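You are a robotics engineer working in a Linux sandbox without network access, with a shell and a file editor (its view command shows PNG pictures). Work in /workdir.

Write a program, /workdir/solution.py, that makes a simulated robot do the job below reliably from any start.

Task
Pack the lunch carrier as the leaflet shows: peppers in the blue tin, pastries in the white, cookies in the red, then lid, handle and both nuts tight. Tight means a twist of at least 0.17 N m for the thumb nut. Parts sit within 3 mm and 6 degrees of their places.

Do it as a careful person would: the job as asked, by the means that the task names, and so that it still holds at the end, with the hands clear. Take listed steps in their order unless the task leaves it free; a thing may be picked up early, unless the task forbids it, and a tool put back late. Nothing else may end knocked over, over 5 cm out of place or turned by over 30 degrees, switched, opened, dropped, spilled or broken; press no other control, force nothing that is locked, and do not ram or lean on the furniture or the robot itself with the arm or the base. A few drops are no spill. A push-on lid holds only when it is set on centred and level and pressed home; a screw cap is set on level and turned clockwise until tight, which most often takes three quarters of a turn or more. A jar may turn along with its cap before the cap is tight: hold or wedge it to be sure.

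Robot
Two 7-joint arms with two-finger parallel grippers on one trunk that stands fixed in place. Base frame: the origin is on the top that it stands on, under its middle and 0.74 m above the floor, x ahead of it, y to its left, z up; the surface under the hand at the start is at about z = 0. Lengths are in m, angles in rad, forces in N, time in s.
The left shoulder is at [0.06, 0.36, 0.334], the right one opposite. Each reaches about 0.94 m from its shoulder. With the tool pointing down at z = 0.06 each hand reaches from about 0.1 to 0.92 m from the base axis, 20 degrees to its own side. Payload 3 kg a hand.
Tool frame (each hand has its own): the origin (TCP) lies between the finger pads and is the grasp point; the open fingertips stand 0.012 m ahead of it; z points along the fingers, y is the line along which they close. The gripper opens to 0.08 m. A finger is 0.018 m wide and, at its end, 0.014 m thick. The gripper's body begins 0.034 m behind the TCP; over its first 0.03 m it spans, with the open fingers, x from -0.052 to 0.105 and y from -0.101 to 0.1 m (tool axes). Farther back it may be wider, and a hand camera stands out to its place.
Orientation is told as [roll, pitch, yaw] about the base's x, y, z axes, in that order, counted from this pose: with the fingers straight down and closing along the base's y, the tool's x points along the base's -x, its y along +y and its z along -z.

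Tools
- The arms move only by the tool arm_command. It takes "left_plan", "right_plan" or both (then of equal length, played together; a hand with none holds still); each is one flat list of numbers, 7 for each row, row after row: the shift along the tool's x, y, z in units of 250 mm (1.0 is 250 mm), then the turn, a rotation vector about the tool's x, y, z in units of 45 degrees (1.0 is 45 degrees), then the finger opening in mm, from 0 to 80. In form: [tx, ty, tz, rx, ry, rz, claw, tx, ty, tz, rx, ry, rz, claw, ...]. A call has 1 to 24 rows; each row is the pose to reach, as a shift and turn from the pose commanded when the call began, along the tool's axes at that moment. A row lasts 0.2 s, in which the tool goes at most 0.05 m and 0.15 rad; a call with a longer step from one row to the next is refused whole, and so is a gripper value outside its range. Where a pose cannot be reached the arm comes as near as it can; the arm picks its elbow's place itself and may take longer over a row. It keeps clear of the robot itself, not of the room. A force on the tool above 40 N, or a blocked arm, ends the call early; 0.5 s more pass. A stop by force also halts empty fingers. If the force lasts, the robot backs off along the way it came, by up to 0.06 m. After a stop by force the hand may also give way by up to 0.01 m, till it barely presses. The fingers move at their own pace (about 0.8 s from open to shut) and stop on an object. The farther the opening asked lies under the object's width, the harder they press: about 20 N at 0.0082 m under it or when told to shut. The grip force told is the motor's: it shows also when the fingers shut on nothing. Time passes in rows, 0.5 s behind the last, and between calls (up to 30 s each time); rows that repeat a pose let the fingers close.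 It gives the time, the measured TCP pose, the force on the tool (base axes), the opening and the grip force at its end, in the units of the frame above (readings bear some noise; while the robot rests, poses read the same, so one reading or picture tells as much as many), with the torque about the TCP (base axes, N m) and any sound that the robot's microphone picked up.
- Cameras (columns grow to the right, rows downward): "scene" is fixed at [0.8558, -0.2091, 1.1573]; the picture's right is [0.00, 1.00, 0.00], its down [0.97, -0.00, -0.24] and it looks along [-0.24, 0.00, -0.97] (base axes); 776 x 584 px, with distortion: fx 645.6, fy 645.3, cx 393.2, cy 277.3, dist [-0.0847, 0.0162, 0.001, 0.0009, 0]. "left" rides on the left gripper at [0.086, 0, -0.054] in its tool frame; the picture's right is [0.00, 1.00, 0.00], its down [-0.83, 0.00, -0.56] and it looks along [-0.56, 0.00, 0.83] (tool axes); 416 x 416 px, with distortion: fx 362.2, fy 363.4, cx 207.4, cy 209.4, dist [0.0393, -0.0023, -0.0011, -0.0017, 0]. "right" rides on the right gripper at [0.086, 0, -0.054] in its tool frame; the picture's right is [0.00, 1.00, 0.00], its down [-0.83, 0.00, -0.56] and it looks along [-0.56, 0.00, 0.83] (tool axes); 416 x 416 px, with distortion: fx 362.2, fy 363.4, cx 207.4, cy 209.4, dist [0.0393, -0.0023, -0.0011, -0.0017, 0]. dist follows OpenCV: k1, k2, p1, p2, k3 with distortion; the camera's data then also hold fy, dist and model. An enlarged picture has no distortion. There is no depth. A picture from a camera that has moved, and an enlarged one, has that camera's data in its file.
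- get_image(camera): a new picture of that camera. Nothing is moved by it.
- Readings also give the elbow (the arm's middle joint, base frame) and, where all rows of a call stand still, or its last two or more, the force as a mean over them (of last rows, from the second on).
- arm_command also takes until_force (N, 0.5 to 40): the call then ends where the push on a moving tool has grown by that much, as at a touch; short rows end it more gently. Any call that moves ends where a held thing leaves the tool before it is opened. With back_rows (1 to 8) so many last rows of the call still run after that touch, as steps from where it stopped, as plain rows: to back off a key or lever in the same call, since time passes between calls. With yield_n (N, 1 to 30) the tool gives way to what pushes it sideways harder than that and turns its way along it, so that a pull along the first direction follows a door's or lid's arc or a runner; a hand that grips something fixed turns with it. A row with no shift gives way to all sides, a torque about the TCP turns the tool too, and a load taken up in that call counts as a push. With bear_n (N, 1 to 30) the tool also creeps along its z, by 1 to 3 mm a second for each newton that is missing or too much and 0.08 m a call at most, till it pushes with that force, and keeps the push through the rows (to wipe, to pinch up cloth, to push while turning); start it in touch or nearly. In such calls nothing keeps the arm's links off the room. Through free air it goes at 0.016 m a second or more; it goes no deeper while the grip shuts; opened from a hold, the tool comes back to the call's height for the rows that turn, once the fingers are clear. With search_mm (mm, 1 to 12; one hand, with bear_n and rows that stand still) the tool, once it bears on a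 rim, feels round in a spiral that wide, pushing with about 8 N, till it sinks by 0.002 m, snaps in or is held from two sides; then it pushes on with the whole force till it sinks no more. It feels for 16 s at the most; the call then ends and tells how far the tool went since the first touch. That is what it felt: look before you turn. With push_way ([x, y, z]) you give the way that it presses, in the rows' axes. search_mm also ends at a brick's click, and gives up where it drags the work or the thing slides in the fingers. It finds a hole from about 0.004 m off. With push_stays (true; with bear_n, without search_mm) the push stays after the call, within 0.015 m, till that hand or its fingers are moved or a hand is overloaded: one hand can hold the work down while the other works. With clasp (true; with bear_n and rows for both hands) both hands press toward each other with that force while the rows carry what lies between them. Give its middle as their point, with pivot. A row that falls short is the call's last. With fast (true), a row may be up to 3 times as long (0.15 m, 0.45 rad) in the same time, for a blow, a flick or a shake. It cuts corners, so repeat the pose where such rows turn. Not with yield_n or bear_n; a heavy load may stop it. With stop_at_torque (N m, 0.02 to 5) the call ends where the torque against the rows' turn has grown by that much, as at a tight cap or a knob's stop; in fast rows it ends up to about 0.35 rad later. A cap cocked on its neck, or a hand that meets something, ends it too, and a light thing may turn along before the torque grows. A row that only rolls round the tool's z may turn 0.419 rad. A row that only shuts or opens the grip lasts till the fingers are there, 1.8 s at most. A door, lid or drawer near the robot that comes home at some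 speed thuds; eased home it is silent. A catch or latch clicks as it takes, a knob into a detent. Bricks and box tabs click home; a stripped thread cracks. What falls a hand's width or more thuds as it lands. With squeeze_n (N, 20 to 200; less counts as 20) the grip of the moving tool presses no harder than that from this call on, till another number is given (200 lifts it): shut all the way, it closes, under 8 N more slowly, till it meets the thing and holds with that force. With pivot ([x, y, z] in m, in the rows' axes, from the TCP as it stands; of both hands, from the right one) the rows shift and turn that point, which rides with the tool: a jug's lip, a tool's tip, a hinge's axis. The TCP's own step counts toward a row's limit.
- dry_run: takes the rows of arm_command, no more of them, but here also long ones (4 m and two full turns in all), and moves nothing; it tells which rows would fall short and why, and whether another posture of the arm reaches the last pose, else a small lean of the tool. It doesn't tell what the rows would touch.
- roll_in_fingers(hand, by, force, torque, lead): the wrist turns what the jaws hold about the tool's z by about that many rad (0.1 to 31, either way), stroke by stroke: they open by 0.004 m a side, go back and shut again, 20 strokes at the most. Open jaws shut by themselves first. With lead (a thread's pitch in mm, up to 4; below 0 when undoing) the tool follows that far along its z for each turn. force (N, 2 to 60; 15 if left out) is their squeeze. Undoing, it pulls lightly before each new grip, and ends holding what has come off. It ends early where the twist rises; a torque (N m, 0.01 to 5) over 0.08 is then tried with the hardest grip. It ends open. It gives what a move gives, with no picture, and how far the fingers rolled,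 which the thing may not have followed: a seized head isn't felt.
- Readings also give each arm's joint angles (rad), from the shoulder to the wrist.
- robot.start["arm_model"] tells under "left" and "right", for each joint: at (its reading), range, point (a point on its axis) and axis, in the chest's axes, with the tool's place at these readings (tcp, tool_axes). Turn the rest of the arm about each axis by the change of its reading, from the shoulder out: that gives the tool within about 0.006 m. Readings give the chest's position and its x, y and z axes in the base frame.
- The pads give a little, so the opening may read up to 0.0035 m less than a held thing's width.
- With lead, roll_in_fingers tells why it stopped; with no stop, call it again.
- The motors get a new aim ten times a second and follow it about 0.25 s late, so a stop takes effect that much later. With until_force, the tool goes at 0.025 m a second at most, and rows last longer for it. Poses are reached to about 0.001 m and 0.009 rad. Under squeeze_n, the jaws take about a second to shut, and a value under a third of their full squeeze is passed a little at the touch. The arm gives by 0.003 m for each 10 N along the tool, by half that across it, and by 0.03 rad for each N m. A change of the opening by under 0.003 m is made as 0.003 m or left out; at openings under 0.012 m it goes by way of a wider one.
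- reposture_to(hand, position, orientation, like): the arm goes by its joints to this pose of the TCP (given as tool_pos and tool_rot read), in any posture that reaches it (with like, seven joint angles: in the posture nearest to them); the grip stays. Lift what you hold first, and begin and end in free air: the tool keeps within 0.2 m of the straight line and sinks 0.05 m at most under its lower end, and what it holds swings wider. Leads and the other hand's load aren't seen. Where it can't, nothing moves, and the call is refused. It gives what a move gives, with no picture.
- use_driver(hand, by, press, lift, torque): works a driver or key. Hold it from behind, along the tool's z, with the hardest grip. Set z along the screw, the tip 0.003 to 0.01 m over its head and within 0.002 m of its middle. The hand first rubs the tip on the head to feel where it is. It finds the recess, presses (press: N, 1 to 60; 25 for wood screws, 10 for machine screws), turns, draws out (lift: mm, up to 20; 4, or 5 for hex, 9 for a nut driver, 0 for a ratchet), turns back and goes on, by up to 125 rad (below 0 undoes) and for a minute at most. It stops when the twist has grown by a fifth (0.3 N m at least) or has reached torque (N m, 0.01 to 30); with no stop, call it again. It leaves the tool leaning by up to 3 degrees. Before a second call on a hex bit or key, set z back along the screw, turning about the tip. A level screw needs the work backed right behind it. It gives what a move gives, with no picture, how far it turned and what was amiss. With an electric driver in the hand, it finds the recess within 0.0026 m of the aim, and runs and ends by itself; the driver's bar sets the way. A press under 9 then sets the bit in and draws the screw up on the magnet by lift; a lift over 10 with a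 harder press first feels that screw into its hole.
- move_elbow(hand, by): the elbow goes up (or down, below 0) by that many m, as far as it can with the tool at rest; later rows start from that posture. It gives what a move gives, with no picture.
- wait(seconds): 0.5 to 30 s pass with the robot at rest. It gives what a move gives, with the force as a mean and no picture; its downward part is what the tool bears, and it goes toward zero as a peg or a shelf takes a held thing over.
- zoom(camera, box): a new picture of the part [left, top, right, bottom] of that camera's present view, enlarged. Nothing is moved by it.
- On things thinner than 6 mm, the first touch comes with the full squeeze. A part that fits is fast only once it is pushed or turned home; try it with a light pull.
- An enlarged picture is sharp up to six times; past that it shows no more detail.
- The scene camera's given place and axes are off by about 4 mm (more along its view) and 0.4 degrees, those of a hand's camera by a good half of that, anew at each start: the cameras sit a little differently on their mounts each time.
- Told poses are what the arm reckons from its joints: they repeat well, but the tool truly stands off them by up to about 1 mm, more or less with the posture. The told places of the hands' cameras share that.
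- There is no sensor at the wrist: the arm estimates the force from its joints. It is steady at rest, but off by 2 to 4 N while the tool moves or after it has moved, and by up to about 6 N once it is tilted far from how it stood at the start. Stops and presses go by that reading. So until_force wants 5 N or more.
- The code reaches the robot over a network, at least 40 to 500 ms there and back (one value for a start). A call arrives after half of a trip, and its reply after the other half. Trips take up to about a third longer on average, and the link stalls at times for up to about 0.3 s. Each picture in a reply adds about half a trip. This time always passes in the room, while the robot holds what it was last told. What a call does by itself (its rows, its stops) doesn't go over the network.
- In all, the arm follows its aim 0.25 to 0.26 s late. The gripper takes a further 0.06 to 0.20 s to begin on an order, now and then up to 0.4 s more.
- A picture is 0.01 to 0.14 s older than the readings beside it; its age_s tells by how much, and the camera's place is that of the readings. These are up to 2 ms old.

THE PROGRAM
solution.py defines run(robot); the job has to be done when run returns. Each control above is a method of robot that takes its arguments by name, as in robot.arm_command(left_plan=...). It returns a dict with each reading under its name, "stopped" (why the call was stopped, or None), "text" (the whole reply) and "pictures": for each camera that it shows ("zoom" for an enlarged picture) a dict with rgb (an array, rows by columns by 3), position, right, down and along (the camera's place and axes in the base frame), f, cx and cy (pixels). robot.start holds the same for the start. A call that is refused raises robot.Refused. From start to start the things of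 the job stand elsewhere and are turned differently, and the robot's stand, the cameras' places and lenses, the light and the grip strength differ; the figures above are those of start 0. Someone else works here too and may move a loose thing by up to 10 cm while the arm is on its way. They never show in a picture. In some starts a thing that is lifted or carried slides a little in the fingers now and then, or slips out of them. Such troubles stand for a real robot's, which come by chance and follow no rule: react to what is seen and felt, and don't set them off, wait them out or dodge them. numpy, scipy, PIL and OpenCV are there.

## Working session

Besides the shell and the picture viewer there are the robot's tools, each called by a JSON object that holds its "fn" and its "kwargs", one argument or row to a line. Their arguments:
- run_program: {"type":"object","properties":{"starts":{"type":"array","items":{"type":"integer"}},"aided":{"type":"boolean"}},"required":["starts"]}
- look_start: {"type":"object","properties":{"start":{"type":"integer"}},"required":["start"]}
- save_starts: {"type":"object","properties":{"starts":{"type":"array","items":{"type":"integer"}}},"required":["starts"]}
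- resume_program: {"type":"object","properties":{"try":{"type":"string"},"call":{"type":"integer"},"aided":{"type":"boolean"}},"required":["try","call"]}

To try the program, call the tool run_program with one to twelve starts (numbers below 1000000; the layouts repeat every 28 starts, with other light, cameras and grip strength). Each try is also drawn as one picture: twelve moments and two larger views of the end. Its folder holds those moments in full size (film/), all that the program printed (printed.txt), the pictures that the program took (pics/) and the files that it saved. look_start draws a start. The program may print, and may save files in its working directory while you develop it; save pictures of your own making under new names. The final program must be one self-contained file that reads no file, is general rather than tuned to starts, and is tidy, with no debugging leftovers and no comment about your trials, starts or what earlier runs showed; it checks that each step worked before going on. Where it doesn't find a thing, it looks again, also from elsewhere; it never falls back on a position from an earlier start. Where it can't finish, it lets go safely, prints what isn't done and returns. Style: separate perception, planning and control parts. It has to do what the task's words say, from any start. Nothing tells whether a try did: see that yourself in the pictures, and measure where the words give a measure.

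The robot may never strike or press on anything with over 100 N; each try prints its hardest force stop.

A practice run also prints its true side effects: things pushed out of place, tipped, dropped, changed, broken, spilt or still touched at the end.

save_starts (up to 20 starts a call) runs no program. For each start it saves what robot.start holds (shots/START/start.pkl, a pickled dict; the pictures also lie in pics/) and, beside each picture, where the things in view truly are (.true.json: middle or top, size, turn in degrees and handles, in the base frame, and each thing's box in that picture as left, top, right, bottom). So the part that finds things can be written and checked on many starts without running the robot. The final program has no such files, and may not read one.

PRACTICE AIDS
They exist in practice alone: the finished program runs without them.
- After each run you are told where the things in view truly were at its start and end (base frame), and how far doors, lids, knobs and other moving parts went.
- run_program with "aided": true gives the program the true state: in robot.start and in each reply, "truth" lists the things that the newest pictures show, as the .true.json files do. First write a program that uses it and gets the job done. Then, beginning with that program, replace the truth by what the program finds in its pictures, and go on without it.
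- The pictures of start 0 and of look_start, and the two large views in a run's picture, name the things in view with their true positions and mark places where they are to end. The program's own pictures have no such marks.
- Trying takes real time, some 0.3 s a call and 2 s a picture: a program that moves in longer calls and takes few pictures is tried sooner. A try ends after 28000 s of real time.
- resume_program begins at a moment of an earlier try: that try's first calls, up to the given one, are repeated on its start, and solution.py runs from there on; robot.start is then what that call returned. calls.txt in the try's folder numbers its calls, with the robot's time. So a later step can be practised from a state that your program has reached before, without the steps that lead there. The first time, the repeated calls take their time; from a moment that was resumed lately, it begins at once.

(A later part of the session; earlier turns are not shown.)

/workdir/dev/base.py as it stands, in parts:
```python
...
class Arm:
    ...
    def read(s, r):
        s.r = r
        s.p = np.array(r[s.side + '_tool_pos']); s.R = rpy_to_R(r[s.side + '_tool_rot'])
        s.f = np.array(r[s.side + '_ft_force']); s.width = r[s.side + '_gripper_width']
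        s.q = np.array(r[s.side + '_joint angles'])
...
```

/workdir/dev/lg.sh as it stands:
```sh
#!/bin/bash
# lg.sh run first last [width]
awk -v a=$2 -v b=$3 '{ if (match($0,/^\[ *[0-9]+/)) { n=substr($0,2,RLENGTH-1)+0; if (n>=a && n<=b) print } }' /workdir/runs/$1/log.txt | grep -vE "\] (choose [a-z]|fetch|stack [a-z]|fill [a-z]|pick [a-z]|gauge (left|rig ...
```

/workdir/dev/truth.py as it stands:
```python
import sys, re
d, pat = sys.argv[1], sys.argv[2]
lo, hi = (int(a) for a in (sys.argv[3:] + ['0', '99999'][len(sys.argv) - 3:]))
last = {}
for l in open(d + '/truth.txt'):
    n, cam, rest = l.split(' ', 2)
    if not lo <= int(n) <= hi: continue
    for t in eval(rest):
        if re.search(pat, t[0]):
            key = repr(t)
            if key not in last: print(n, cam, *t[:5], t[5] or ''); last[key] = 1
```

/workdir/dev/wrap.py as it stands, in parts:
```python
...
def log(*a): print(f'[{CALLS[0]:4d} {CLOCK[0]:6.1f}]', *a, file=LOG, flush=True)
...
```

View /tmp/m1.jpg

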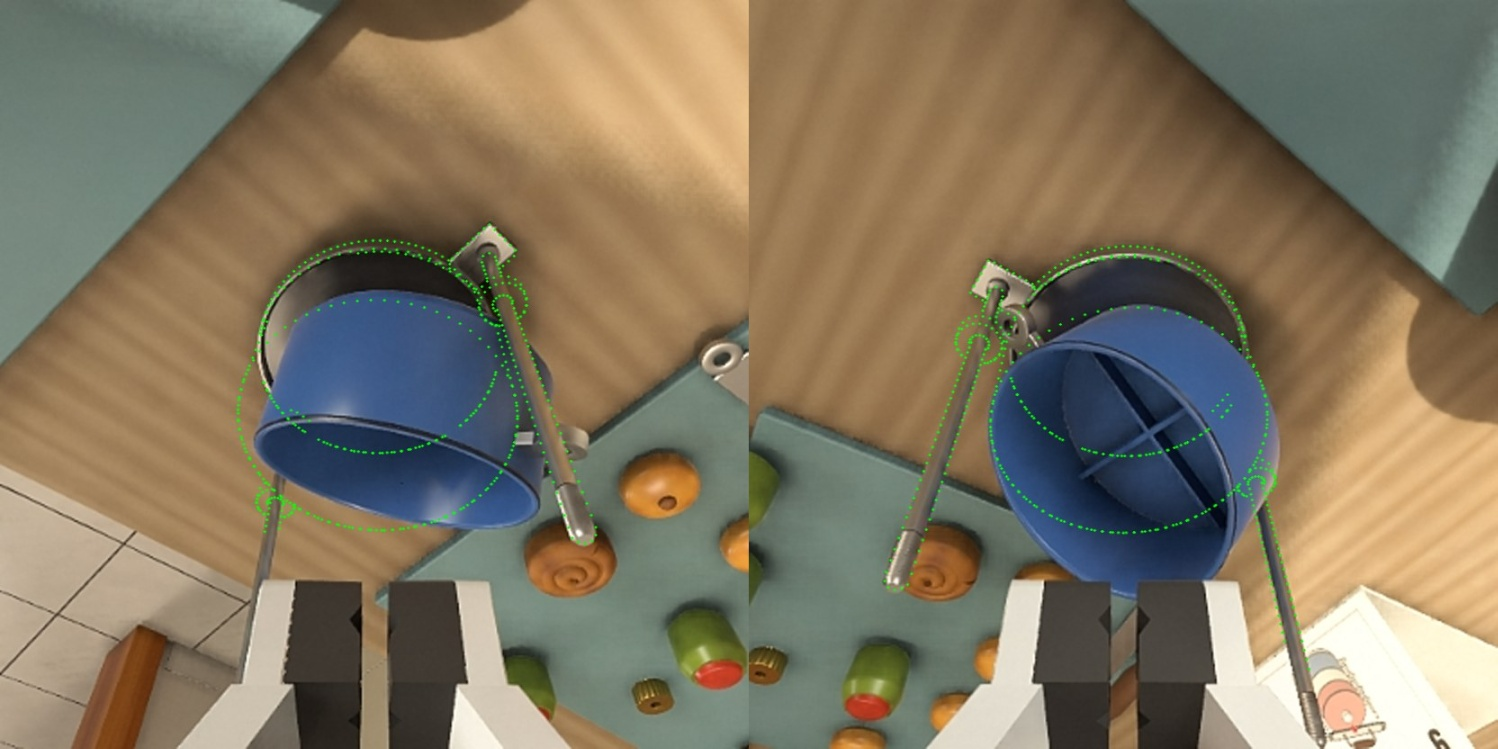

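```bash
cd /workdir; cat > /tmp/slips.py <<'EOF'
import glob, re
for d in sorted(glob.glob('/workdir/runs/0[23]*_start*')):
    try: L = open(d + '/log.txt').read().splitlines()
    except: continue
    n_pick = sum('pick -> True' in l for l in L)
    print(d.split('/')[-1], 'picks', n_pick)
    grip = None
    for i, l in enumerate(L):
        m = re.match(r'\[\s*(\d+)\s+(\S+)\].*squeeze_n.*?([lr]) \[(.*?)\]', l)
        if m: grip = (float(m.group(2)), m.group(4))
        if 'MISHAP' in l and 'not in the fingers' in l:
            moves = [x for x in L[max(0, i - 14):i] if re.search(r'\]\s+arm', x)]
            last = moves[-1]
            print('    ', l[:13], l.split('MISHAP')[1][:45], '| grip at', grip, '|', re.sub(r'\s+', ' ', last)[:200].replace('_plan', ''), '...', last[-70:] if 'left the' in last else '')
EOF
python3 /tmp/slips.py | grep -v "picks 0" | cut -c1-420
```

```text
020_start26 picks 2
022_start0 picks 20
022_start10 picks 19
022_start13 picks 8
022_start22 picks 8
025_start11 picks 19
     [ 437  958.9]  in pick the cookie is not in the fingers | grip at (956.6, '473.3  50.6  24.7') | [ 436 958.9] arm {'left': 1} l [473.5 50.8 49.6] h-119.9 F[-0.6 -0.1 1.3] Tz-0.12 w36.7/0.2  ... 
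025_start13 picks 15
025_start14 picks 19
025_start22 picks 12
027_start13 picks 17
027_start17 picks 18
027_start22 picks 18
027_start27 picks 18
028_start16 picks 21
     [  35   82.7]  in stack the blue tin is not in the fingers | grip at (77.7, ' 530.  -457.4   59.7') | [ 33 80.7] arm {'right': 14, 'left': 14} l [455.4 334.5 360.2] h-31.6 F[ 0.2 -1.9 -2.4] Tz0.15 w80.1/0.0 r [ 525.9 -369.9 217. ] h24.8 F[ 0. -0.6 0.4] Tz-0.12 w0.0/32.3 stopped in row 5 (rig ... e held thing left the tool; the commanded pose is now the measured one
     [ 236  436.4]  in pick the red tin is not in the fingers | grip at (433.5, ' 364.3 -369.    41.4') | [ 234 434.4] arm {'right': 2} r [ 364.1 -369. 66.4] h101.5 F[-0.2 0. -2.3] Tz-0.01 w0.0/30.6  ... 
     [ 261  479.3]  in stack the red tin is not in the fingers | grip at (474.2, ' 324.6 -396.7   32.7') | [ 259 477.3] arm {'right': 24} r [ 338.6 -360.7 84.1] h-46.8 F[ 0.4 1. -0.7] Tz0.02 w0.0/32.2 stopped in row 5 (right hand): the held thing left the tool; the commanded pose is now the measured o ...  held thing left the tool; the commanded pose is now the measured one 
     [ 363  635.8]  in fill the cookie is not in the fingers | grip at (633.1, '433.3 243.3  24.3') | [ 362 635.8] arm {'left': 14} l [446.3 125.9 93.1] h-58.8 F[-0.1 1.3 -1.5] Tz0.03 w35.8/0.0 stopped in row 4 (left hand): the held thing left the tool; the commanded pose is now the measured one  ...  held thing left the tool; the commanded pose is now the measured one 
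028_start18 picks 5
028_start2 picks 10
028_start6 picks 17
029_start29 picks 12
     [ 166  381.0]  in set_down the pepper is not in the fingers | grip at (375.8, '663.6 -47.1  27.7') | [ 165 381.0] arm {'right': 13} r [640.6 56.7 58.4] h152.3 F[-1.3 -0.7 1.5] Tz0.35 w34.9/0.1 stopped in row 13 (right hand): the held thing left the tool; the commanded pose is now the measured on ...  held thing left the tool; the commanded pose is now the measured one 
029_start30 picks 6
     [ 152  356.3]  in pick the pepper is not in the fingers | grip at (355.1, '653.4 311.9  20.1') | [ 151 356.3] arm {'left': 2} l [653.4 311.9 45.6] h-92.4 F[-1.6 0.2 0. ] Tz-0.03 w37.2/8.4  ... 
029_start33 picks 4
029_start46 picks 20
     [ 130  263.3]  in pick the pepper is not in the fingers | grip at (261.7, '657.4 111.2  25.9') | [ 129 263.3] arm {'left': 2} l [657.4 112.1 51.2] h32.9 F[-1.2 -0.9 -2.6] Tz0.05 w36.5/6.7  ... 
030_start47 picks 20
030_start49 picks 18
030_start51 picks 1
     [  35   87.5]  in stack the blue tin is not in the fingers | grip at (80.9, ' 559.6 -399.2   58.8') | [ 33 85.6] arm {'right': 13, 'left': 13} l [397.8 42.1 363.3] h-59.8 F[ 1.6 1.9 -0.8] Tz-0.17 w80.1/0.1 r [ 527. -240.9 227. ] h-1.7 F[-0.5 -0.4 0.5] Tz0.2 w0.0/15.9 stopped in row 13 (right ... e held thing left the tool; the commanded pose is now the measured one
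030_start52 picks 19
     [ 148  366.4]  in set_down the pepper is not in the fingers | grip at (362.3, ' 644.5 -101.4   19.4') | [ 147 366.4] arm {'right': 18} r [642.9 13.5 50.8] h122.7 F[0.7 2. 0.6] Tz-0.24 w35.4/0.0 stopped in row 7 (right hand): the held thing left the tool; the commanded pose is now the measured one  ...  held thing left the tool; the commanded pose is now the measured one 
     [ 177  448.4]  in set_down the pepper is not in the fingers | grip at (444.9, '647.5 -45.3  27.3') | [ 176 448.4] arm {'right': 14} r [645.8 22.9 55.6] h130.7 F[1.1 0.9 1.3] Tz0.0 w34.8/0.0 stopped in row 6 (right hand): the held thing left the tool; the commanded pose is now the measured one  ...  held thing left the tool; the commanded pose is now the measured one 
     [ 425  925.2]  in pick the handle is not in the fingers | grip at (920.4, '400.1  34.6  43.9') | [ 423 922.8] arm {'left': 1} l [399.6 34.5 68.9] h-107.1 F[ 0.4 1.6 -0.4] Tz-0.01 w0.0/18.7  ... 
```

```bash
cd /workdir; bash dev/lg.sh 030_start52 66 215 190 | grep -vE "L: [0-9]+, R|elbow" | head -110
```

```text
[ 66 158.3] choose -> left pick [624.25 130.98 41. ] h-135 lean 13 release [ 503.85 -194.04 43.3 ] h155 lean 13 gripcost 0 cpu 0.9
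[ 67 163.9] arm {L: 9} l [624.2 130.7 85.8] h-135.0 F[-1.3 1.2 1. ] Tz-0.07 w52.2/0.0 
[ 68 163.9] fit012 pick | pepper p=[628.56 135.9 8. ] yaw=-135.0 tilt=0.0 q=0.00 d=[-0.07 0.53 0. ] r=[-0. 0. 0.] slips [[0.0, -0.0, 0.0]] 
[ 68 163.9] inspect pepper
[ 69 166.3] arm {L: 4} l [661. 191.2 191.9] h-119.9 F[0. 2. 0.3] Tz0.02 w52.2/0.2 
[ 71 169.9] arm {L: 12} l [689.5 114.2 191. ] h160.0 F[ 0.4 0.2 -0.4] Tz0.06 w52.2/0.0 
[ 72 169.9] MISHAP in inspect the pepper is not where it was seen
[ 72 169.9] take_stock
[ 73 172.3] arm {L: 1} l [689.4 113.5 216.6] h160.1 F[ 0.5 2.3 -1.3] Tz0.15 w52.2/0.1 
[ 73 172.3] survey
[ 76 180.6] arm {L: 3} l [398.8 150.1 461.2] h0.1 F[-0.2 1.7 -0.6] Tz0.04 w52.2/0.0 
[ 94 225.3] survey -> 
[ 95 259.2] arm {R: 12} r [ 348.3 -409.8 363.6] h60.2 F[ 0.6 1.2 -0.1] Tz0.23 w20.9/0.1 
[ 98 260.6] choose -> left pick [561.41 83.2 41. ] h-105 lean 13 release [ 503.02 -193.71 43.3 ] h155 lean 13 gripcost 0 cpu 0.9
[ 99 265.1] arm {L: 15} l [560.8 82.4 85.9] h-105.1 F[ 2.1 0.2 -1.2] Tz-0.11 w52.2/0.1 
[ 100 265.1] fit013 pick | pepper p=[563.02 88.15 8. ] yaw=-105.0 tilt=0.0 q=0.67 d=[ 0. -1.03 0. ] r=[ 0. 0. -0.] slips [[-0.0, -0.0, -0.5]] 
[ 101 268.3] arm {L: 3, U: 6.0} l [561.1 81.3 40.9] h-105.0 F[0. 2.1 2.1] Tz0.03 w52.2/0.1 
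[ 102 270.6] arm {L: 1, sq: 20} l [561.1 81.4 41.1] h-105.0 F[-0.3 1.9 1.9] Tz0.01 w37.4/8.5 
[ 103 271.7] arm {L: 2} l [560.8 82.4 66.1] h-104.9 F[0.6 0.5 0.2] Tz0.18 w37.4/9.0 
[ 104 271.7] fit014 holds | pepper p=[562.59 88.21 33.67] yaw=-104.7 tilt=1.1 q=0.75 d=[-0.39 -0.85 0.67] r=[-0.38 -1.14 0.2 ] slips [[0.7, 0.0, -0.2]] paint 1.00 cpu 0.1
[ 104 271.7] pick -> True cpu 0.6
[ 105 275.9] arm {L: 14} l [ 502.4 -194.1 211.3] h154.8 F[ 0.5 2.7 -0.3] Tz0.02 w37.4/9.1 
[ 108 277.7] fit015 gauge | pepper p=[ 508.38 -196.8 177.95] yaw=155.2 tilt=1.1 q=0.73 d=[-0.07 -0.07 -1.25] r=[-0.48 -0.82 0.01] | blue tin p=[ 479.74 -182.89 4.3 ] yaw=110.3 tilt=0.0 q=0.7
[ 108 277.7] gauge -> load in tool [-1.3 0.5 34.24] nominal [-1.38 0. 33.55] rot [-1.32 0.98 -0.52] cpu 1.0
[ 109 286.9] arm {L: 8, U: 6.0} l [ 503.3 -193.8 45.3] h154.7 F[1.6 2.1 0.8] Tz0.13 w37.4/8.9 
[ 110 288.0] arm {L: 1} l [ 503.3 -193.7 45.3] h154.7 F[1.5 2.1 1.2] Tz0.13 w41.2/0.1 
[ 111 289.6] arm {L: 4} l [ 502.3 -193.6 219.1] h154.7 F[-0.8 0.4 1.9] Tz0.08 w41.2/0.1 
[ 113 292.8] arm {L: 10} l [ 532.1 -168.5 208. ] h-129.9 F[0.1 1.3 1.2] Tz-0.01 w41.2/0.0 
[ 114 292.8] fit016 check | pepper p=[ 509.98 -196.88 9.24] yaw=155.3 tilt=0.6 q=0.74 d=[ 0.87 -0.61 -1.06] r=[ 0.12 -0.58 -0. ] | blue tin p=[ 479.7 -183.04 4.3 ] yaw=110.2 tilt=0.0 q=0.75 
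[ 114 292.8] confirm -> rel [-23.45 -23.63 6. ] want (-22.7, -22.7, 6.0) error 1.2 mm 0.0 deg cpu 1.4
[ 114 292.8] done packing a pepper
[ 114 292.8] ===== 4 packing a pepper
[ 115 298.0] arm {R: 9} r [ 611.4 -410.3 363.3] h120.1 F[-0.4 1.7 0.8] Tz-0.05 w20.9/0.1 
[ 117 298.0] choose -> left pick [626.56 219.81 41. ] h-75 lean 13 release [ 468.84 -206.56 43.3 ] h-115 lean 13 gripcost 2 cpu 1.0
[ 118 301.5] arm {L: 11} l [628. 219.7 85.1] h-75.2 F[ 1.2 2. -1.1] Tz0.02 w52.2/0.1 
[ 119 301.5] fit017 pick | pepper p=[629.39 212.89 8. ] yaw=105.0 tilt=0.0 q=0.66 d=[ 1.23 -0.93 0. ] r=[ 0. -0. -0.] slips [[-0.0, 0.0, -0.7]] 
[ 120 304.7] arm {L: 3, U: 6.0} l [629.2 218.5 40.7] h-75.3 F[0. 0.3 1.3] Tz-0.02 w52.2/0.1 
[ 121 306.3] arm {L: 1, sq: 20} l [629.1 218.5 40.9] h-75.2 F[ 1.1 -0.2 1.4] Tz-0.07 w37.1/9.7 
[ 122 307.4] arm {L: 2} l [628.3 218.9 65.6] h-75.3 F[ 1.7 2.3 -0.3] Tz-0.19 w37.1/10.1 
[ 123 307.4] fit018 holds | pepper p=[630.02 212.85 33.33] yaw=104.8 tilt=1.3 q=0.71 d=[ 0.33 -1.22 0.62] r=[ 1.32 0.07 -0.05] slips [[-0.1, 0.3, -0.1]] paint 1.00 cpu 0.1
[ 123 307.4] pick -> True cpu 0.6
[ 124 311.2] arm {L: 12} l [ 470. -205.7 212. ] h-114.6 F[ 0.3 2.2 -0.1] Tz0.07 w37.1/9.2 
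[ 126 311.2] fit019 gauge | pepper p=[ 467.15 -211.03 180.39] yaw=65.5 tilt=0.3 q=0.68 d=[0.21 0.97 0.52] r=[0.05 0.12 0.02] | blue tin p=[ 480. -182.92 4.3 ] yaw=110.6 tilt=0.0 q=0.74 d=[ 0
[ 126 311.2] gauge -> load in tool [ 1.85 -0.14 32.13] nominal [ 1.38 0. 33.55] rot [-0.16 1.12 -0.11] cpu 1.1
[ 127 320.1] arm {L: 8, U: 6.0} l [ 469.3 -207.6 55.3] h-114.6 F[-1. 2. -0.3] Tz0.17 w37.1/9.5 
[ 128 321.3] arm {L: 1} l [ 469.2 -207.5 55.3] h-114.6 F[-0.9 2. 0.2] Tz0.17 w41.2/0.0 
[ 129 322.9] arm {L: 4} l [ 469. -206.4 219. ] h-114.6 F[1.1 0.8 0.4] Tz0.03 w41.2/0.1 
[ 131 326.4] arm {L: 12} l [ 502. -217.8 208.4] h170.2 F[0.8 2.3 2. ] Tz-0.05 w41.2/0.0 
[ 132 326.4] fit020 check | pepper p=[ 466.8 -211.61 9.79] yaw=65.6 tilt=0.3 q=0.69 d=[-0.03 0.63 -0.51] r=[-0.22 -0.24 -0. ] | blue tin p=[ 480.01 -182.69 4.3 ] yaw=110.2 tilt=0.0 q=0.77 d=
[ 132 326.4] confirm -> rel [-22.58 22.38 6. ] want (-22.7, 22.7, 6.0) error 0.3 mm 0.0 deg cpu 0.9
[ 132 326.4] done packing a pepper
[ 132 326.4] ===== 5 packing a pepper
[ 132 326.4] inspect pepper
[ 133 332.7] arm {L: 19} l [390. 64.1 363.3] h-70.1 F[0.5 1. 1.8] Tz-0.14 w41.2/0.1 
[ 134 335.9] arm {R: 8} r [ 665.6 -159.1 181.8] h110.1 F[1.1 3. 0.5] Tz-0.06 w20.9/0.1 
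[ 136 339.5] arm {R: 12} r [706.7 -86.8 183.1] h-170.0 F[0.3 1.8 0. ] Tz-0.12 w20.9/0.1 
[ 137 339.5] inspect -> pepper p=[645.13 -76.62 16.95] yaw=-93.0 tilt=85.4 q=0.71 cpu 1.3
[ 137 339.5] choose -> none cpu 1.6
[ 137 339.5] rearrange pepper
[ 138 351.6] arm {L: 12} l [479.9 500.8 359.3] h0.1 F[0.9 1.3 0.9] Tz0.11 w41.2/0.0 
[ 140 351.6] choose -> right pick [ 643.62 -100.58 18.87] h86 lean 33 release [638.57 189.68 32.09] h176 lean 52 gripcost 0.0 cpu 6.3
[ 141 357.0] arm {R: 16} r [ 643.6 -100.3 62.9] h86.4 F[-0.1 1.7 0.6] Tz-0.01 w51.9/0.1 
[ 142 357.0] fit021 pick | pepper p=[645.85 -77.3 17.87] yaw=-92.2 tilt=85.4 q=0.79 d=[ 0.99 -0.7 0.92] r=[-0.01 0. 0.76] slips [[0.0, 0.0, -0.3]] 
[ 143 360.2] arm {R: 3, U: 6.0} r [ 644.5 -101.3 19.3] h87.0 F[0.9 1.4 1.8] Tz0.07 w51.9/0.0 
[ 144 362.3] arm {R: 1, sq: 20} r [ 644.5 -101.4 19.4] h87.0 F[1. 1.5 1.9] Tz0.07 w37.4/8.6 
[ 145 363.4] arm {R: 2} r [ 644.2 -101.4 44.7] h87.0 F[0.5 1.6 0.3] Tz-0.13 w37.4/8.6 
[ 146 363.4] fit022 holds | pepper p=[646.1 -75.21 43.84] yaw=-94.0 tilt=85.8 q=0.83 d=[0.17 2.1 0.54] r=[ 0.39 0.24 -1.51] slips [[-0.3, -0.5, -0.1]] paint 0.28 cpu 0.1
[ 146 363.4] pick -> True cpu 0.7
[ 146 363.4] set_down right 
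[ 147 366.4] arm {R: 18} r [642.9 13.5 50.8] h122.7 F[0.7 2. 0.6] Tz-0.24 w35.4/0.0 stopped in row 7 (right hand): the held thing left the tool; 
[ 148 366.4] fit023 holds | pepper p=[630.59 32.49 37.5 ] yaw=-57.5 tilt=50.6 q=0.20 d=[-1.1 1.22 2.43] r=[-1.24 -0.46 0.6 ] slips [[1.2, 0.3, -0.6]] paint 0.00 cpu 0.2
[ 148 366.4] MISHAP in set_down the pepper is not in the fingers
[ 148 366.4] take_stock
[ 149 366.4] fit024 holds | pepper p=[630.58 32.43 37.54] yaw=-57.4 tilt=50.7 q=0.19 d=[-1.05 1.17 2.44] r=[-1.2 -0.35 0.75] slips [[1.1, 0.3, -0.6]] paint 0.00 cpu 0.2
[ 150 368.6] arm {R: 1} r [642.9 13.4 50.8] h122.6 F[1.1 1.5 0. ] Tz-0.14 w39.4/0.1 
[ 151 370.3] arm {R: 4} r [642.8 13.4 217.7] h122.6 F[0.4 1.5 0.3] Tz-0.08 w39.4/0.0 
[ 151 370.3] survey
[ 161 383.4] survey -> 
[ 161 383.4] inspect pepper
[ 162 417.4] arm {L: 12} l [479.6 500.9 359.9] h-0.1 F[ 1.9 1.8 -0.7] Tz0.03 w41.2/0.1 
[ 163 421.2] arm {R: 15} r [ 668. -102.7 191.3] h110.3 F[0.4 0.8 1. ] Tz-0.07 w39.4/0.0 
[ 165 425.0] arm {R: 12} r [709.4 -32. 189.9] h-170.3 F[0.6 0.9 1.9] Tz-0.16 w39.4/0.1 
[ 166 425.0] inspect -> pepper p=[639.23 -21.83 24.82] yaw=-72.4 tilt=84.9 q=0.79 cpu 1.4
[ 166 425.0] choose -> none cpu 1.3
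[ 166 425.0] rearrange pepper
[ 168 425.0] choose -> right pick [646.51 -44.69 26.98] h108 lean 37 release [638.64 144.17 32.09] h168 lean 48 gripcost 0.0 cpu 7.9
[ 169 439.0] arm {R: 12} r [646.7 -45.1 72.2] h107.5 F[1.8 1.5 1.8] Tz0.17 w52.2/0.0 
[ 171 440.2] fit025 pick | pepper p=[639.32 -22.19 26.14] yaw=-71.1 tilt=85.6 q=0.81 d=[ 0.56 -0.23 1.07] r=[0.67 0.23 1.36] slips [[-0.0, 0.0, -0.5]] 
[ 172 443.3] arm {R: 3, U: 6.0} r [647.3 -45.2 27.2] h108.8 F[0.7 3.1 2. ] Tz0.14 w52.2/0.1 
[ 173 444.9] arm {R: 1, sq: 20} r [647.5 -45.3 27.3] h109.2 F[0.6 2.9 0.9] Tz0.02 w37.1/11.5 
[ 174 446.1] arm {R: 2} r [647.2 -45. 52.5] h109.1 F[0.8 2.5 1.1] Tz-0.03 w37.1/11.7 
[ 175 446.1] fit026 holds | pepper p=[638.73 -19.6 52.17] yaw=-71.5 tilt=85.3 q=0.78 d=[-0.66 2.17 0.92] r=[-0.25 -0.03 -0.3 ] slips [[-0.2, -0.6, -0.2]] paint 0.56 cpu 0.1
[ 175 446.1] pick -> True cpu 0.5
[ 175 446.1] set_down right 
[ 176 448.4] arm {R: 14} r [645.8 22.9 55.6] h130.7 F[1.1 0.9 1.3] Tz0.0 w34.8/0.0 stopped in row 6 (right hand): the held thing left the tool; 
[ 177 448.4] fit027 holds | pepper p=[629.8 41.4 42.7] yaw=-49.4 tilt=54.4 q=0.21 d=[-1.25 1.13 1.17] r=[0.08 0.27 0.41] slips [[0.9, 0.3, -0.3]] paint 0.44 cpu 0.1
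[ 177 448.4] MISHAP in set_down the pepper is not in the fingers
[ 177 448.4] take_stock
[ 178 448.4] fit028 holds | pepper p=[631.95 39.66 43.62] yaw=-50.2 tilt=52.9 q=0.19 d=[ 0.38 -0.62 2.54] r=[-0.83 -1.03 -0.65] slips [[0.3, 0.4, -0.6]] paint 0.44 cpu 0.1
[ 179 450.9] arm {R: 1} r [645.8 22.8 55.4] h130.7 F[0.1 2.4 0.9] Tz-0.01 w38.9/0.1 
[ 180 452.6] arm {R: 4} r [645.3 22.7 217.4] h130.7 F[1. 1.8 0.4] Tz-0.01 w38.9/0.0 
[ 180 452.6] survey
[ 189 464.6] survey -> 
[ 191 464.6] choose -> left pick [649.86 6.98 41. ] h0 lean 13 release [ 490.48 -159.14 43.3 ] h-115 lean 13 gripcost 0 cpu 0.9
[ 192 492.4] arm {L: 7} l [649.4 5.6 85.7] h-0.3 F[ 0.9 1.6 -0.9] Tz0.2 w52.2/0.0 
[ 193 492.4] fit029 pick | pepper p=[645.2 7.59 8. ] yaw=-0.0 tilt=0.0 q=0.77 d=[1.54 0.61 0. ] r=[-0. 0. -0.] slips [[-0.0, -0.0, -1.2]] 
[ 194 496.3] arm {L: 3, U: 6.0} l [651.5 5.6 40.6] h-0.3 F[2. 1.4 0.7] Tz0.15 w52.2/0.1 
[ 195 497.9] arm {L: 1, sq: 20} l [651.6 5.8 40.6] h-0.3 F[2.2 1.3 0.9] Tz0.15 w37.1/10.6 
[ 196 499.0] arm {L: 2} l [651.2 6. 66. ] h-0.3 F[-0.5 1.3 -1. ] Tz0.03 w37.1/10.8 
[ 197 499.0] fit030 holds | pepper p=[645.88 6.3 33.96] yaw=0.2 tilt=1.2 q=0.76 d=[ 1.24 -0.09 0.55] r=[1.08 0.43 0.17] slips [[-0.3, 0.4, -0.1]] paint 1.00 cpu 0.1
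```

```bash
cd /workdir; bash dev/lg.sh 030_start52 318 352 190 | grep -vE "L: [0-9]+, R|elbow" | head -40;  python3 dev/truth.py runs/030_start52 'pepper' 20 215 | cut -c1-200
```

```text
[ 318 714.8] arm {L: 2} l [484.6 58.7 50.7] h0.0 F[1.5 1.9 0.5] Tz0.17 w38.0/8.0 
[ 319 714.8] fit056 holds | cookie p=[477.8 58.58 34.99] yaw=-0.0 tilt=2.9 q=0.80 d=[ 0.11 -0.12 1.08] r=[-0.05 3.01 -0. ] slips [[-0.0, 0.5, -0.2]] paint 1.00 cpu 0.1
[ 319 714.8] pick -> True cpu 0.6
[ 320 721.0] arm {L: 24} l [ 499.5 -136.4 162.6] h-158.5 F[ 2. 1.4 -0.3] Tz-0.01 w38.0/7.9 
[ 321 723.2] arm {L: 7} l [ 504.2 -192.9 194.6] h154.9 F[1.3 3.3 0.5] Tz-0.03 w38.0/7.9 
[ 323 723.2] fit057 gauge | cookie p=[ 509.66 -195.37 177.94] yaw=154.9 tilt=0.9 q=0.76 d=[-0.18 0.06 -0.63] r=[-0.68 -0.68 0.01] | red tin p=[ 479.17 -181.09 92.2 ] yaw=110.2 tilt=0.0 q=0.7
[ 323 723.2] gauge -> load in tool [ 5.17 -0.04 16.94] nominal [ 4.24 0. 17.04] rot [-0.28 4.12 -0.03] cpu 1.1
[ 324 728.8] arm {L: 4, U: 6.0} l [ 502.8 -192.3 123.1] h155.0 F[-0.3 0.1 0.5] Tz-0.11 w38.0/8.1 
[ 325 729.9] arm {L: 1} l [ 502.8 -192.3 123.1] h155.0 F[-0.3 0.1 0.7] Tz-0.1 w42.9/0.0 
[ 326 731.3] arm {L: 3} l [ 503. -191.9 215.9] h155.1 F[ 0.4 0.6 -0.2] Tz-0.19 w42.9/0.0 
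[ 328 734.7] arm {L: 11} l [ 508.5 -194.2 208.1] h-129.7 F[ 0.7 2.3 -1.8] Tz-0.12 w42.9/0.1 
[ 329 734.7] fit058 check | cookie p=[ 507.49 -194.9 97.6 ] yaw=155.2 tilt=0.6 q=0.83 d=[-0.92 -0.41 -0.6 ] r=[ 0.28 -0.47 0. ] | red tin p=[ 478.72 -182.18 92.2 ] yaw=110.0 tilt=0.0 q=0.76 
[ 329 734.7] confirm -> rel [-21.8 -22.68 6. ] want (-22.7, -22.7, 6.0) error 0.9 mm 0.0 deg cpu 1.2
[ 329 734.7] done packing a cookie
[ 329 734.7] ===== 12 packing a cookie
[ 329 734.7] choose -> none cpu 0.6
[ 329 734.7] rearrange cookie
[ 329 734.7] choose -> none cpu 8.6
[ 329 734.7] MISHAP in rearrange there is no room for the hand at the cookie
[ 329 734.7] take_stock
[ 330 746.4] arm {L: 1} l [ 508.6 -193.7 217.7] h-129.8 F[ 0.9 1.6 -1. ] Tz-0.08 w42.9/0.1 
[ 330 746.4] survey
[ 339 757.3] survey -> 
[ 341 757.3] choose -> left pick [467.02 162.96 24.5 ] h-165 lean 6 release [ 467.91 -204.36 114.7 ] h-115 lean 6 gripcost 2 cpu 0.7
[ 342 775.1] arm {L: 24} l [467.1 162.8 69.8] h-165.1 F[-0.4 1.5 0.3] Tz0.04 w53.1/0.1 
[ 343 775.1] fit059 pick | cookie p=[461.51 162.02 8. ] yaw=15.0 tilt=0.0 q=0.83 d=[0.28 0.61 0. ] r=[-0. -0. 0.] slips [[0.0, -0.0, -1.4]] 
[ 344 778.3] arm {L: 3, U: 6.0} l [467.3 163.1 25.1] h-164.9 F[-0.4 1.5 1.2] Tz0.1 w53.1/0.0 
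[ 345 779.8] arm {L: 1, sq: 20} l [467.3 163.1 25. ] h-164.9 F[-0.4 1.5 1.2] Tz0.09 w38.0/7.1 
[ 346 781.0] arm {L: 2} l [466.6 163.5 49.6] h-164.9 F[ 1.2 -0.5 -0.4] Tz-0.15 w38.0/7.0 
[ 347 781.0] fit060 holds | cookie p=[461.13 162.44 34.89] yaw=15.1 tilt=3.3 q=0.65 d=[0.8 0.29 2.27] r=[0.9 3.13 0.08] slips [[-0.1, -0.3, -0.5]] paint 1.00 cpu 0.1
[ 347 781.0] pick -> True cpu 0.6
[ 350 785.6] fit061 gauge | cookie p=[ 465.38 -209.59 175.67] yaw=64.8 tilt=3.3 q=0.69 d=[-0.25 -0.21 -2.89] r=[ 2.28 -2.63 -0.13] | red tin p=[ 479.71 -181.51 92.2 ] yaw=110.2 tilt=0.0 q=0.
[ 350 785.6] gauge -> load in tool [-3.5 -0.37 18.06] nominal [-4.24 0. 17.04] rot [0.33 0.41 0.13] cpu 1.5
[ 351 791.4] arm {L: 4, U: 6.0} l [ 469.1 -206.4 126.4] h-114.7 F[ 0.2 0.1 -0.1] Tz0.0 w38.0/7.1 
[ 352 792.5] arm {L: 1} l [ 469.1 -206.4 126.5] h-114.7 F[0.2 0.1 0.1] Tz0.0 w43.2/0.2 
21 right stuffed pepper [0.645, -0.099, 0.019] 22.0 86 [-0.005, 0.044] 
21 right stuffed pepper [0.654, 0.051, 0.029] -134.0 0 [0.008, 0.049] 
21 right stuffed pepper [0.63, 0.136, 0.029] 90.0 0 [0.008, 0.049] 
21 right stuffed pepper [0.63, 0.214, 0.029] 90.0 0 [0.008, 0.049] 
55 left stuffed pepper [0.654, 0.051, 0.054] -134.0 0 [0.034, 0.075] 
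57 right stuffed pepper [0.449, -0.166, 0.2] -101.0 1 [0.179, 0.22] 
58 left stuffed pepper [0.449, -0.167, 0.199] -101.0 1 [0.179, 0.22] 
62 left stuffed pepper [0.451, -0.169, 0.031] -100.0 0 [0.01, 0.051] 
68 left stuffed pepper [0.564, 0.09, 0.029] 89.0 0 [0.008, 0.049] 
104 left stuffed pepper [0.564, 0.091, 0.054] 89.0 2 [0.033, 0.075] 
107 right stuffed pepper [0.511, -0.198, 0.2] -11.0 0 [0.179, 0.22] 
108 left stuffed pepper [0.511, -0.198, 0.199] -11.0 0 [0.179, 0.22] 
112 left stuffed pepper [0.511, -0.197, 0.031] -11.0 0 [0.01, 0.051] 
123 left stuffed pepper [0.63, 0.215, 0.053] 90.0 0 [0.033, 0.074] 
125 right stuffed pepper [0.468, -0.21, 0.2] 51.0 2 [0.179, 0.221] 
130 left stuffed pepper [0.467, -0.212, 0.031] 51.0 0 [0.01, 0.051] 
146 right stuffed pepper [0.644, -0.099, 0.044] 22.0 86 [0.02, 0.069] 
148 right stuffed pepper [0.646, -0.043, 0.027] 44.0 86 [0.003, 0.051] 
175 right stuffed pepper [0.647, -0.043, 0.053] 44.0 86 [0.029, 0.077] 
177 right stuffed pepper [0.649, 0.018, 0.032] 115.0 27 [0.001, 0.063] 
178 right stuffed pepper [0.65, 0.017, 0.032] 115.0 26 [0.001, 0.063] 
182 left stuffed pepper [0.644, 0.008, 0.029] 112.0 0 [0.008, 0.049] 
197 left stuffed pepper [0.644, 0.006, 0.054] 112.0 2 [0.033, 0.076] 
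201 right stuffed pepper [0.495, -0.152, 0.199] -3.0 1 [0.178, 0.22] 
206 left stuffed pepper [0.495, -0.153, 0.031] -3.0 0 [0.01, 0.051] 
```

```bash
cd /workdir; ls; wc -l src/*.py dev/*.py; ls runs | tail -20
```

```text
dev
pics
runs
shots
solution.py
src
start0
v
   435 src/a_geometry.py
   216 src/b_fit.py
   378 src/c_find.py
   413 src/d_plan.py
   466 src/e_control.py
   227 src/f_job.py
    73 dev/base.py
    10 dev/build.py
    13 dev/carr.py
    33 dev/cmp.py
    21 dev/det.py
    18 dev/e1.py
    22 dev/e2.py
    20 dev/e3.py
    36 dev/e4.py
    14 dev/e5.py
    10 dev/ed.py
    23 dev/fk.py
    34 dev/insp.py
    41 dev/lib.py
   117 dev/mock.py
    12 dev/mont.py
    52 dev/shape.py
    31 dev/surv.py
    30 dev/survcache.py
     9 dev/t1.py
    23 dev/t10.py
    16 dev/t11.py
     8 dev/t12.py
    13 dev/t13.py
    29 dev/t2.py
   105 dev/t3.py
    22 dev/t4.py
    14 dev/t5.py
    25 dev/t6.py
     9 dev/t6b.py
    24 dev/t7.py
    23 dev/t8.py
    20 dev/t9.py
    11 dev/truth.py
   136 dev/wrap.py
   126 dev/x1.py
    94 dev/x2.py
    67 dev/x3.py
    56 dev/x4.py
    12 dev/x5.py
    22 dev/x6.py
    17 dev/x7.py
  3626 total
026_start11
026_start20
026_start22
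026_start26
027_start13
027_start17
027_start22
027_start27
028_start16
028_start18
028_start2
028_start6
029_start29
029_start30
029_start33
029_start46
030_start47
030_start49
030_start51
030_start52
```

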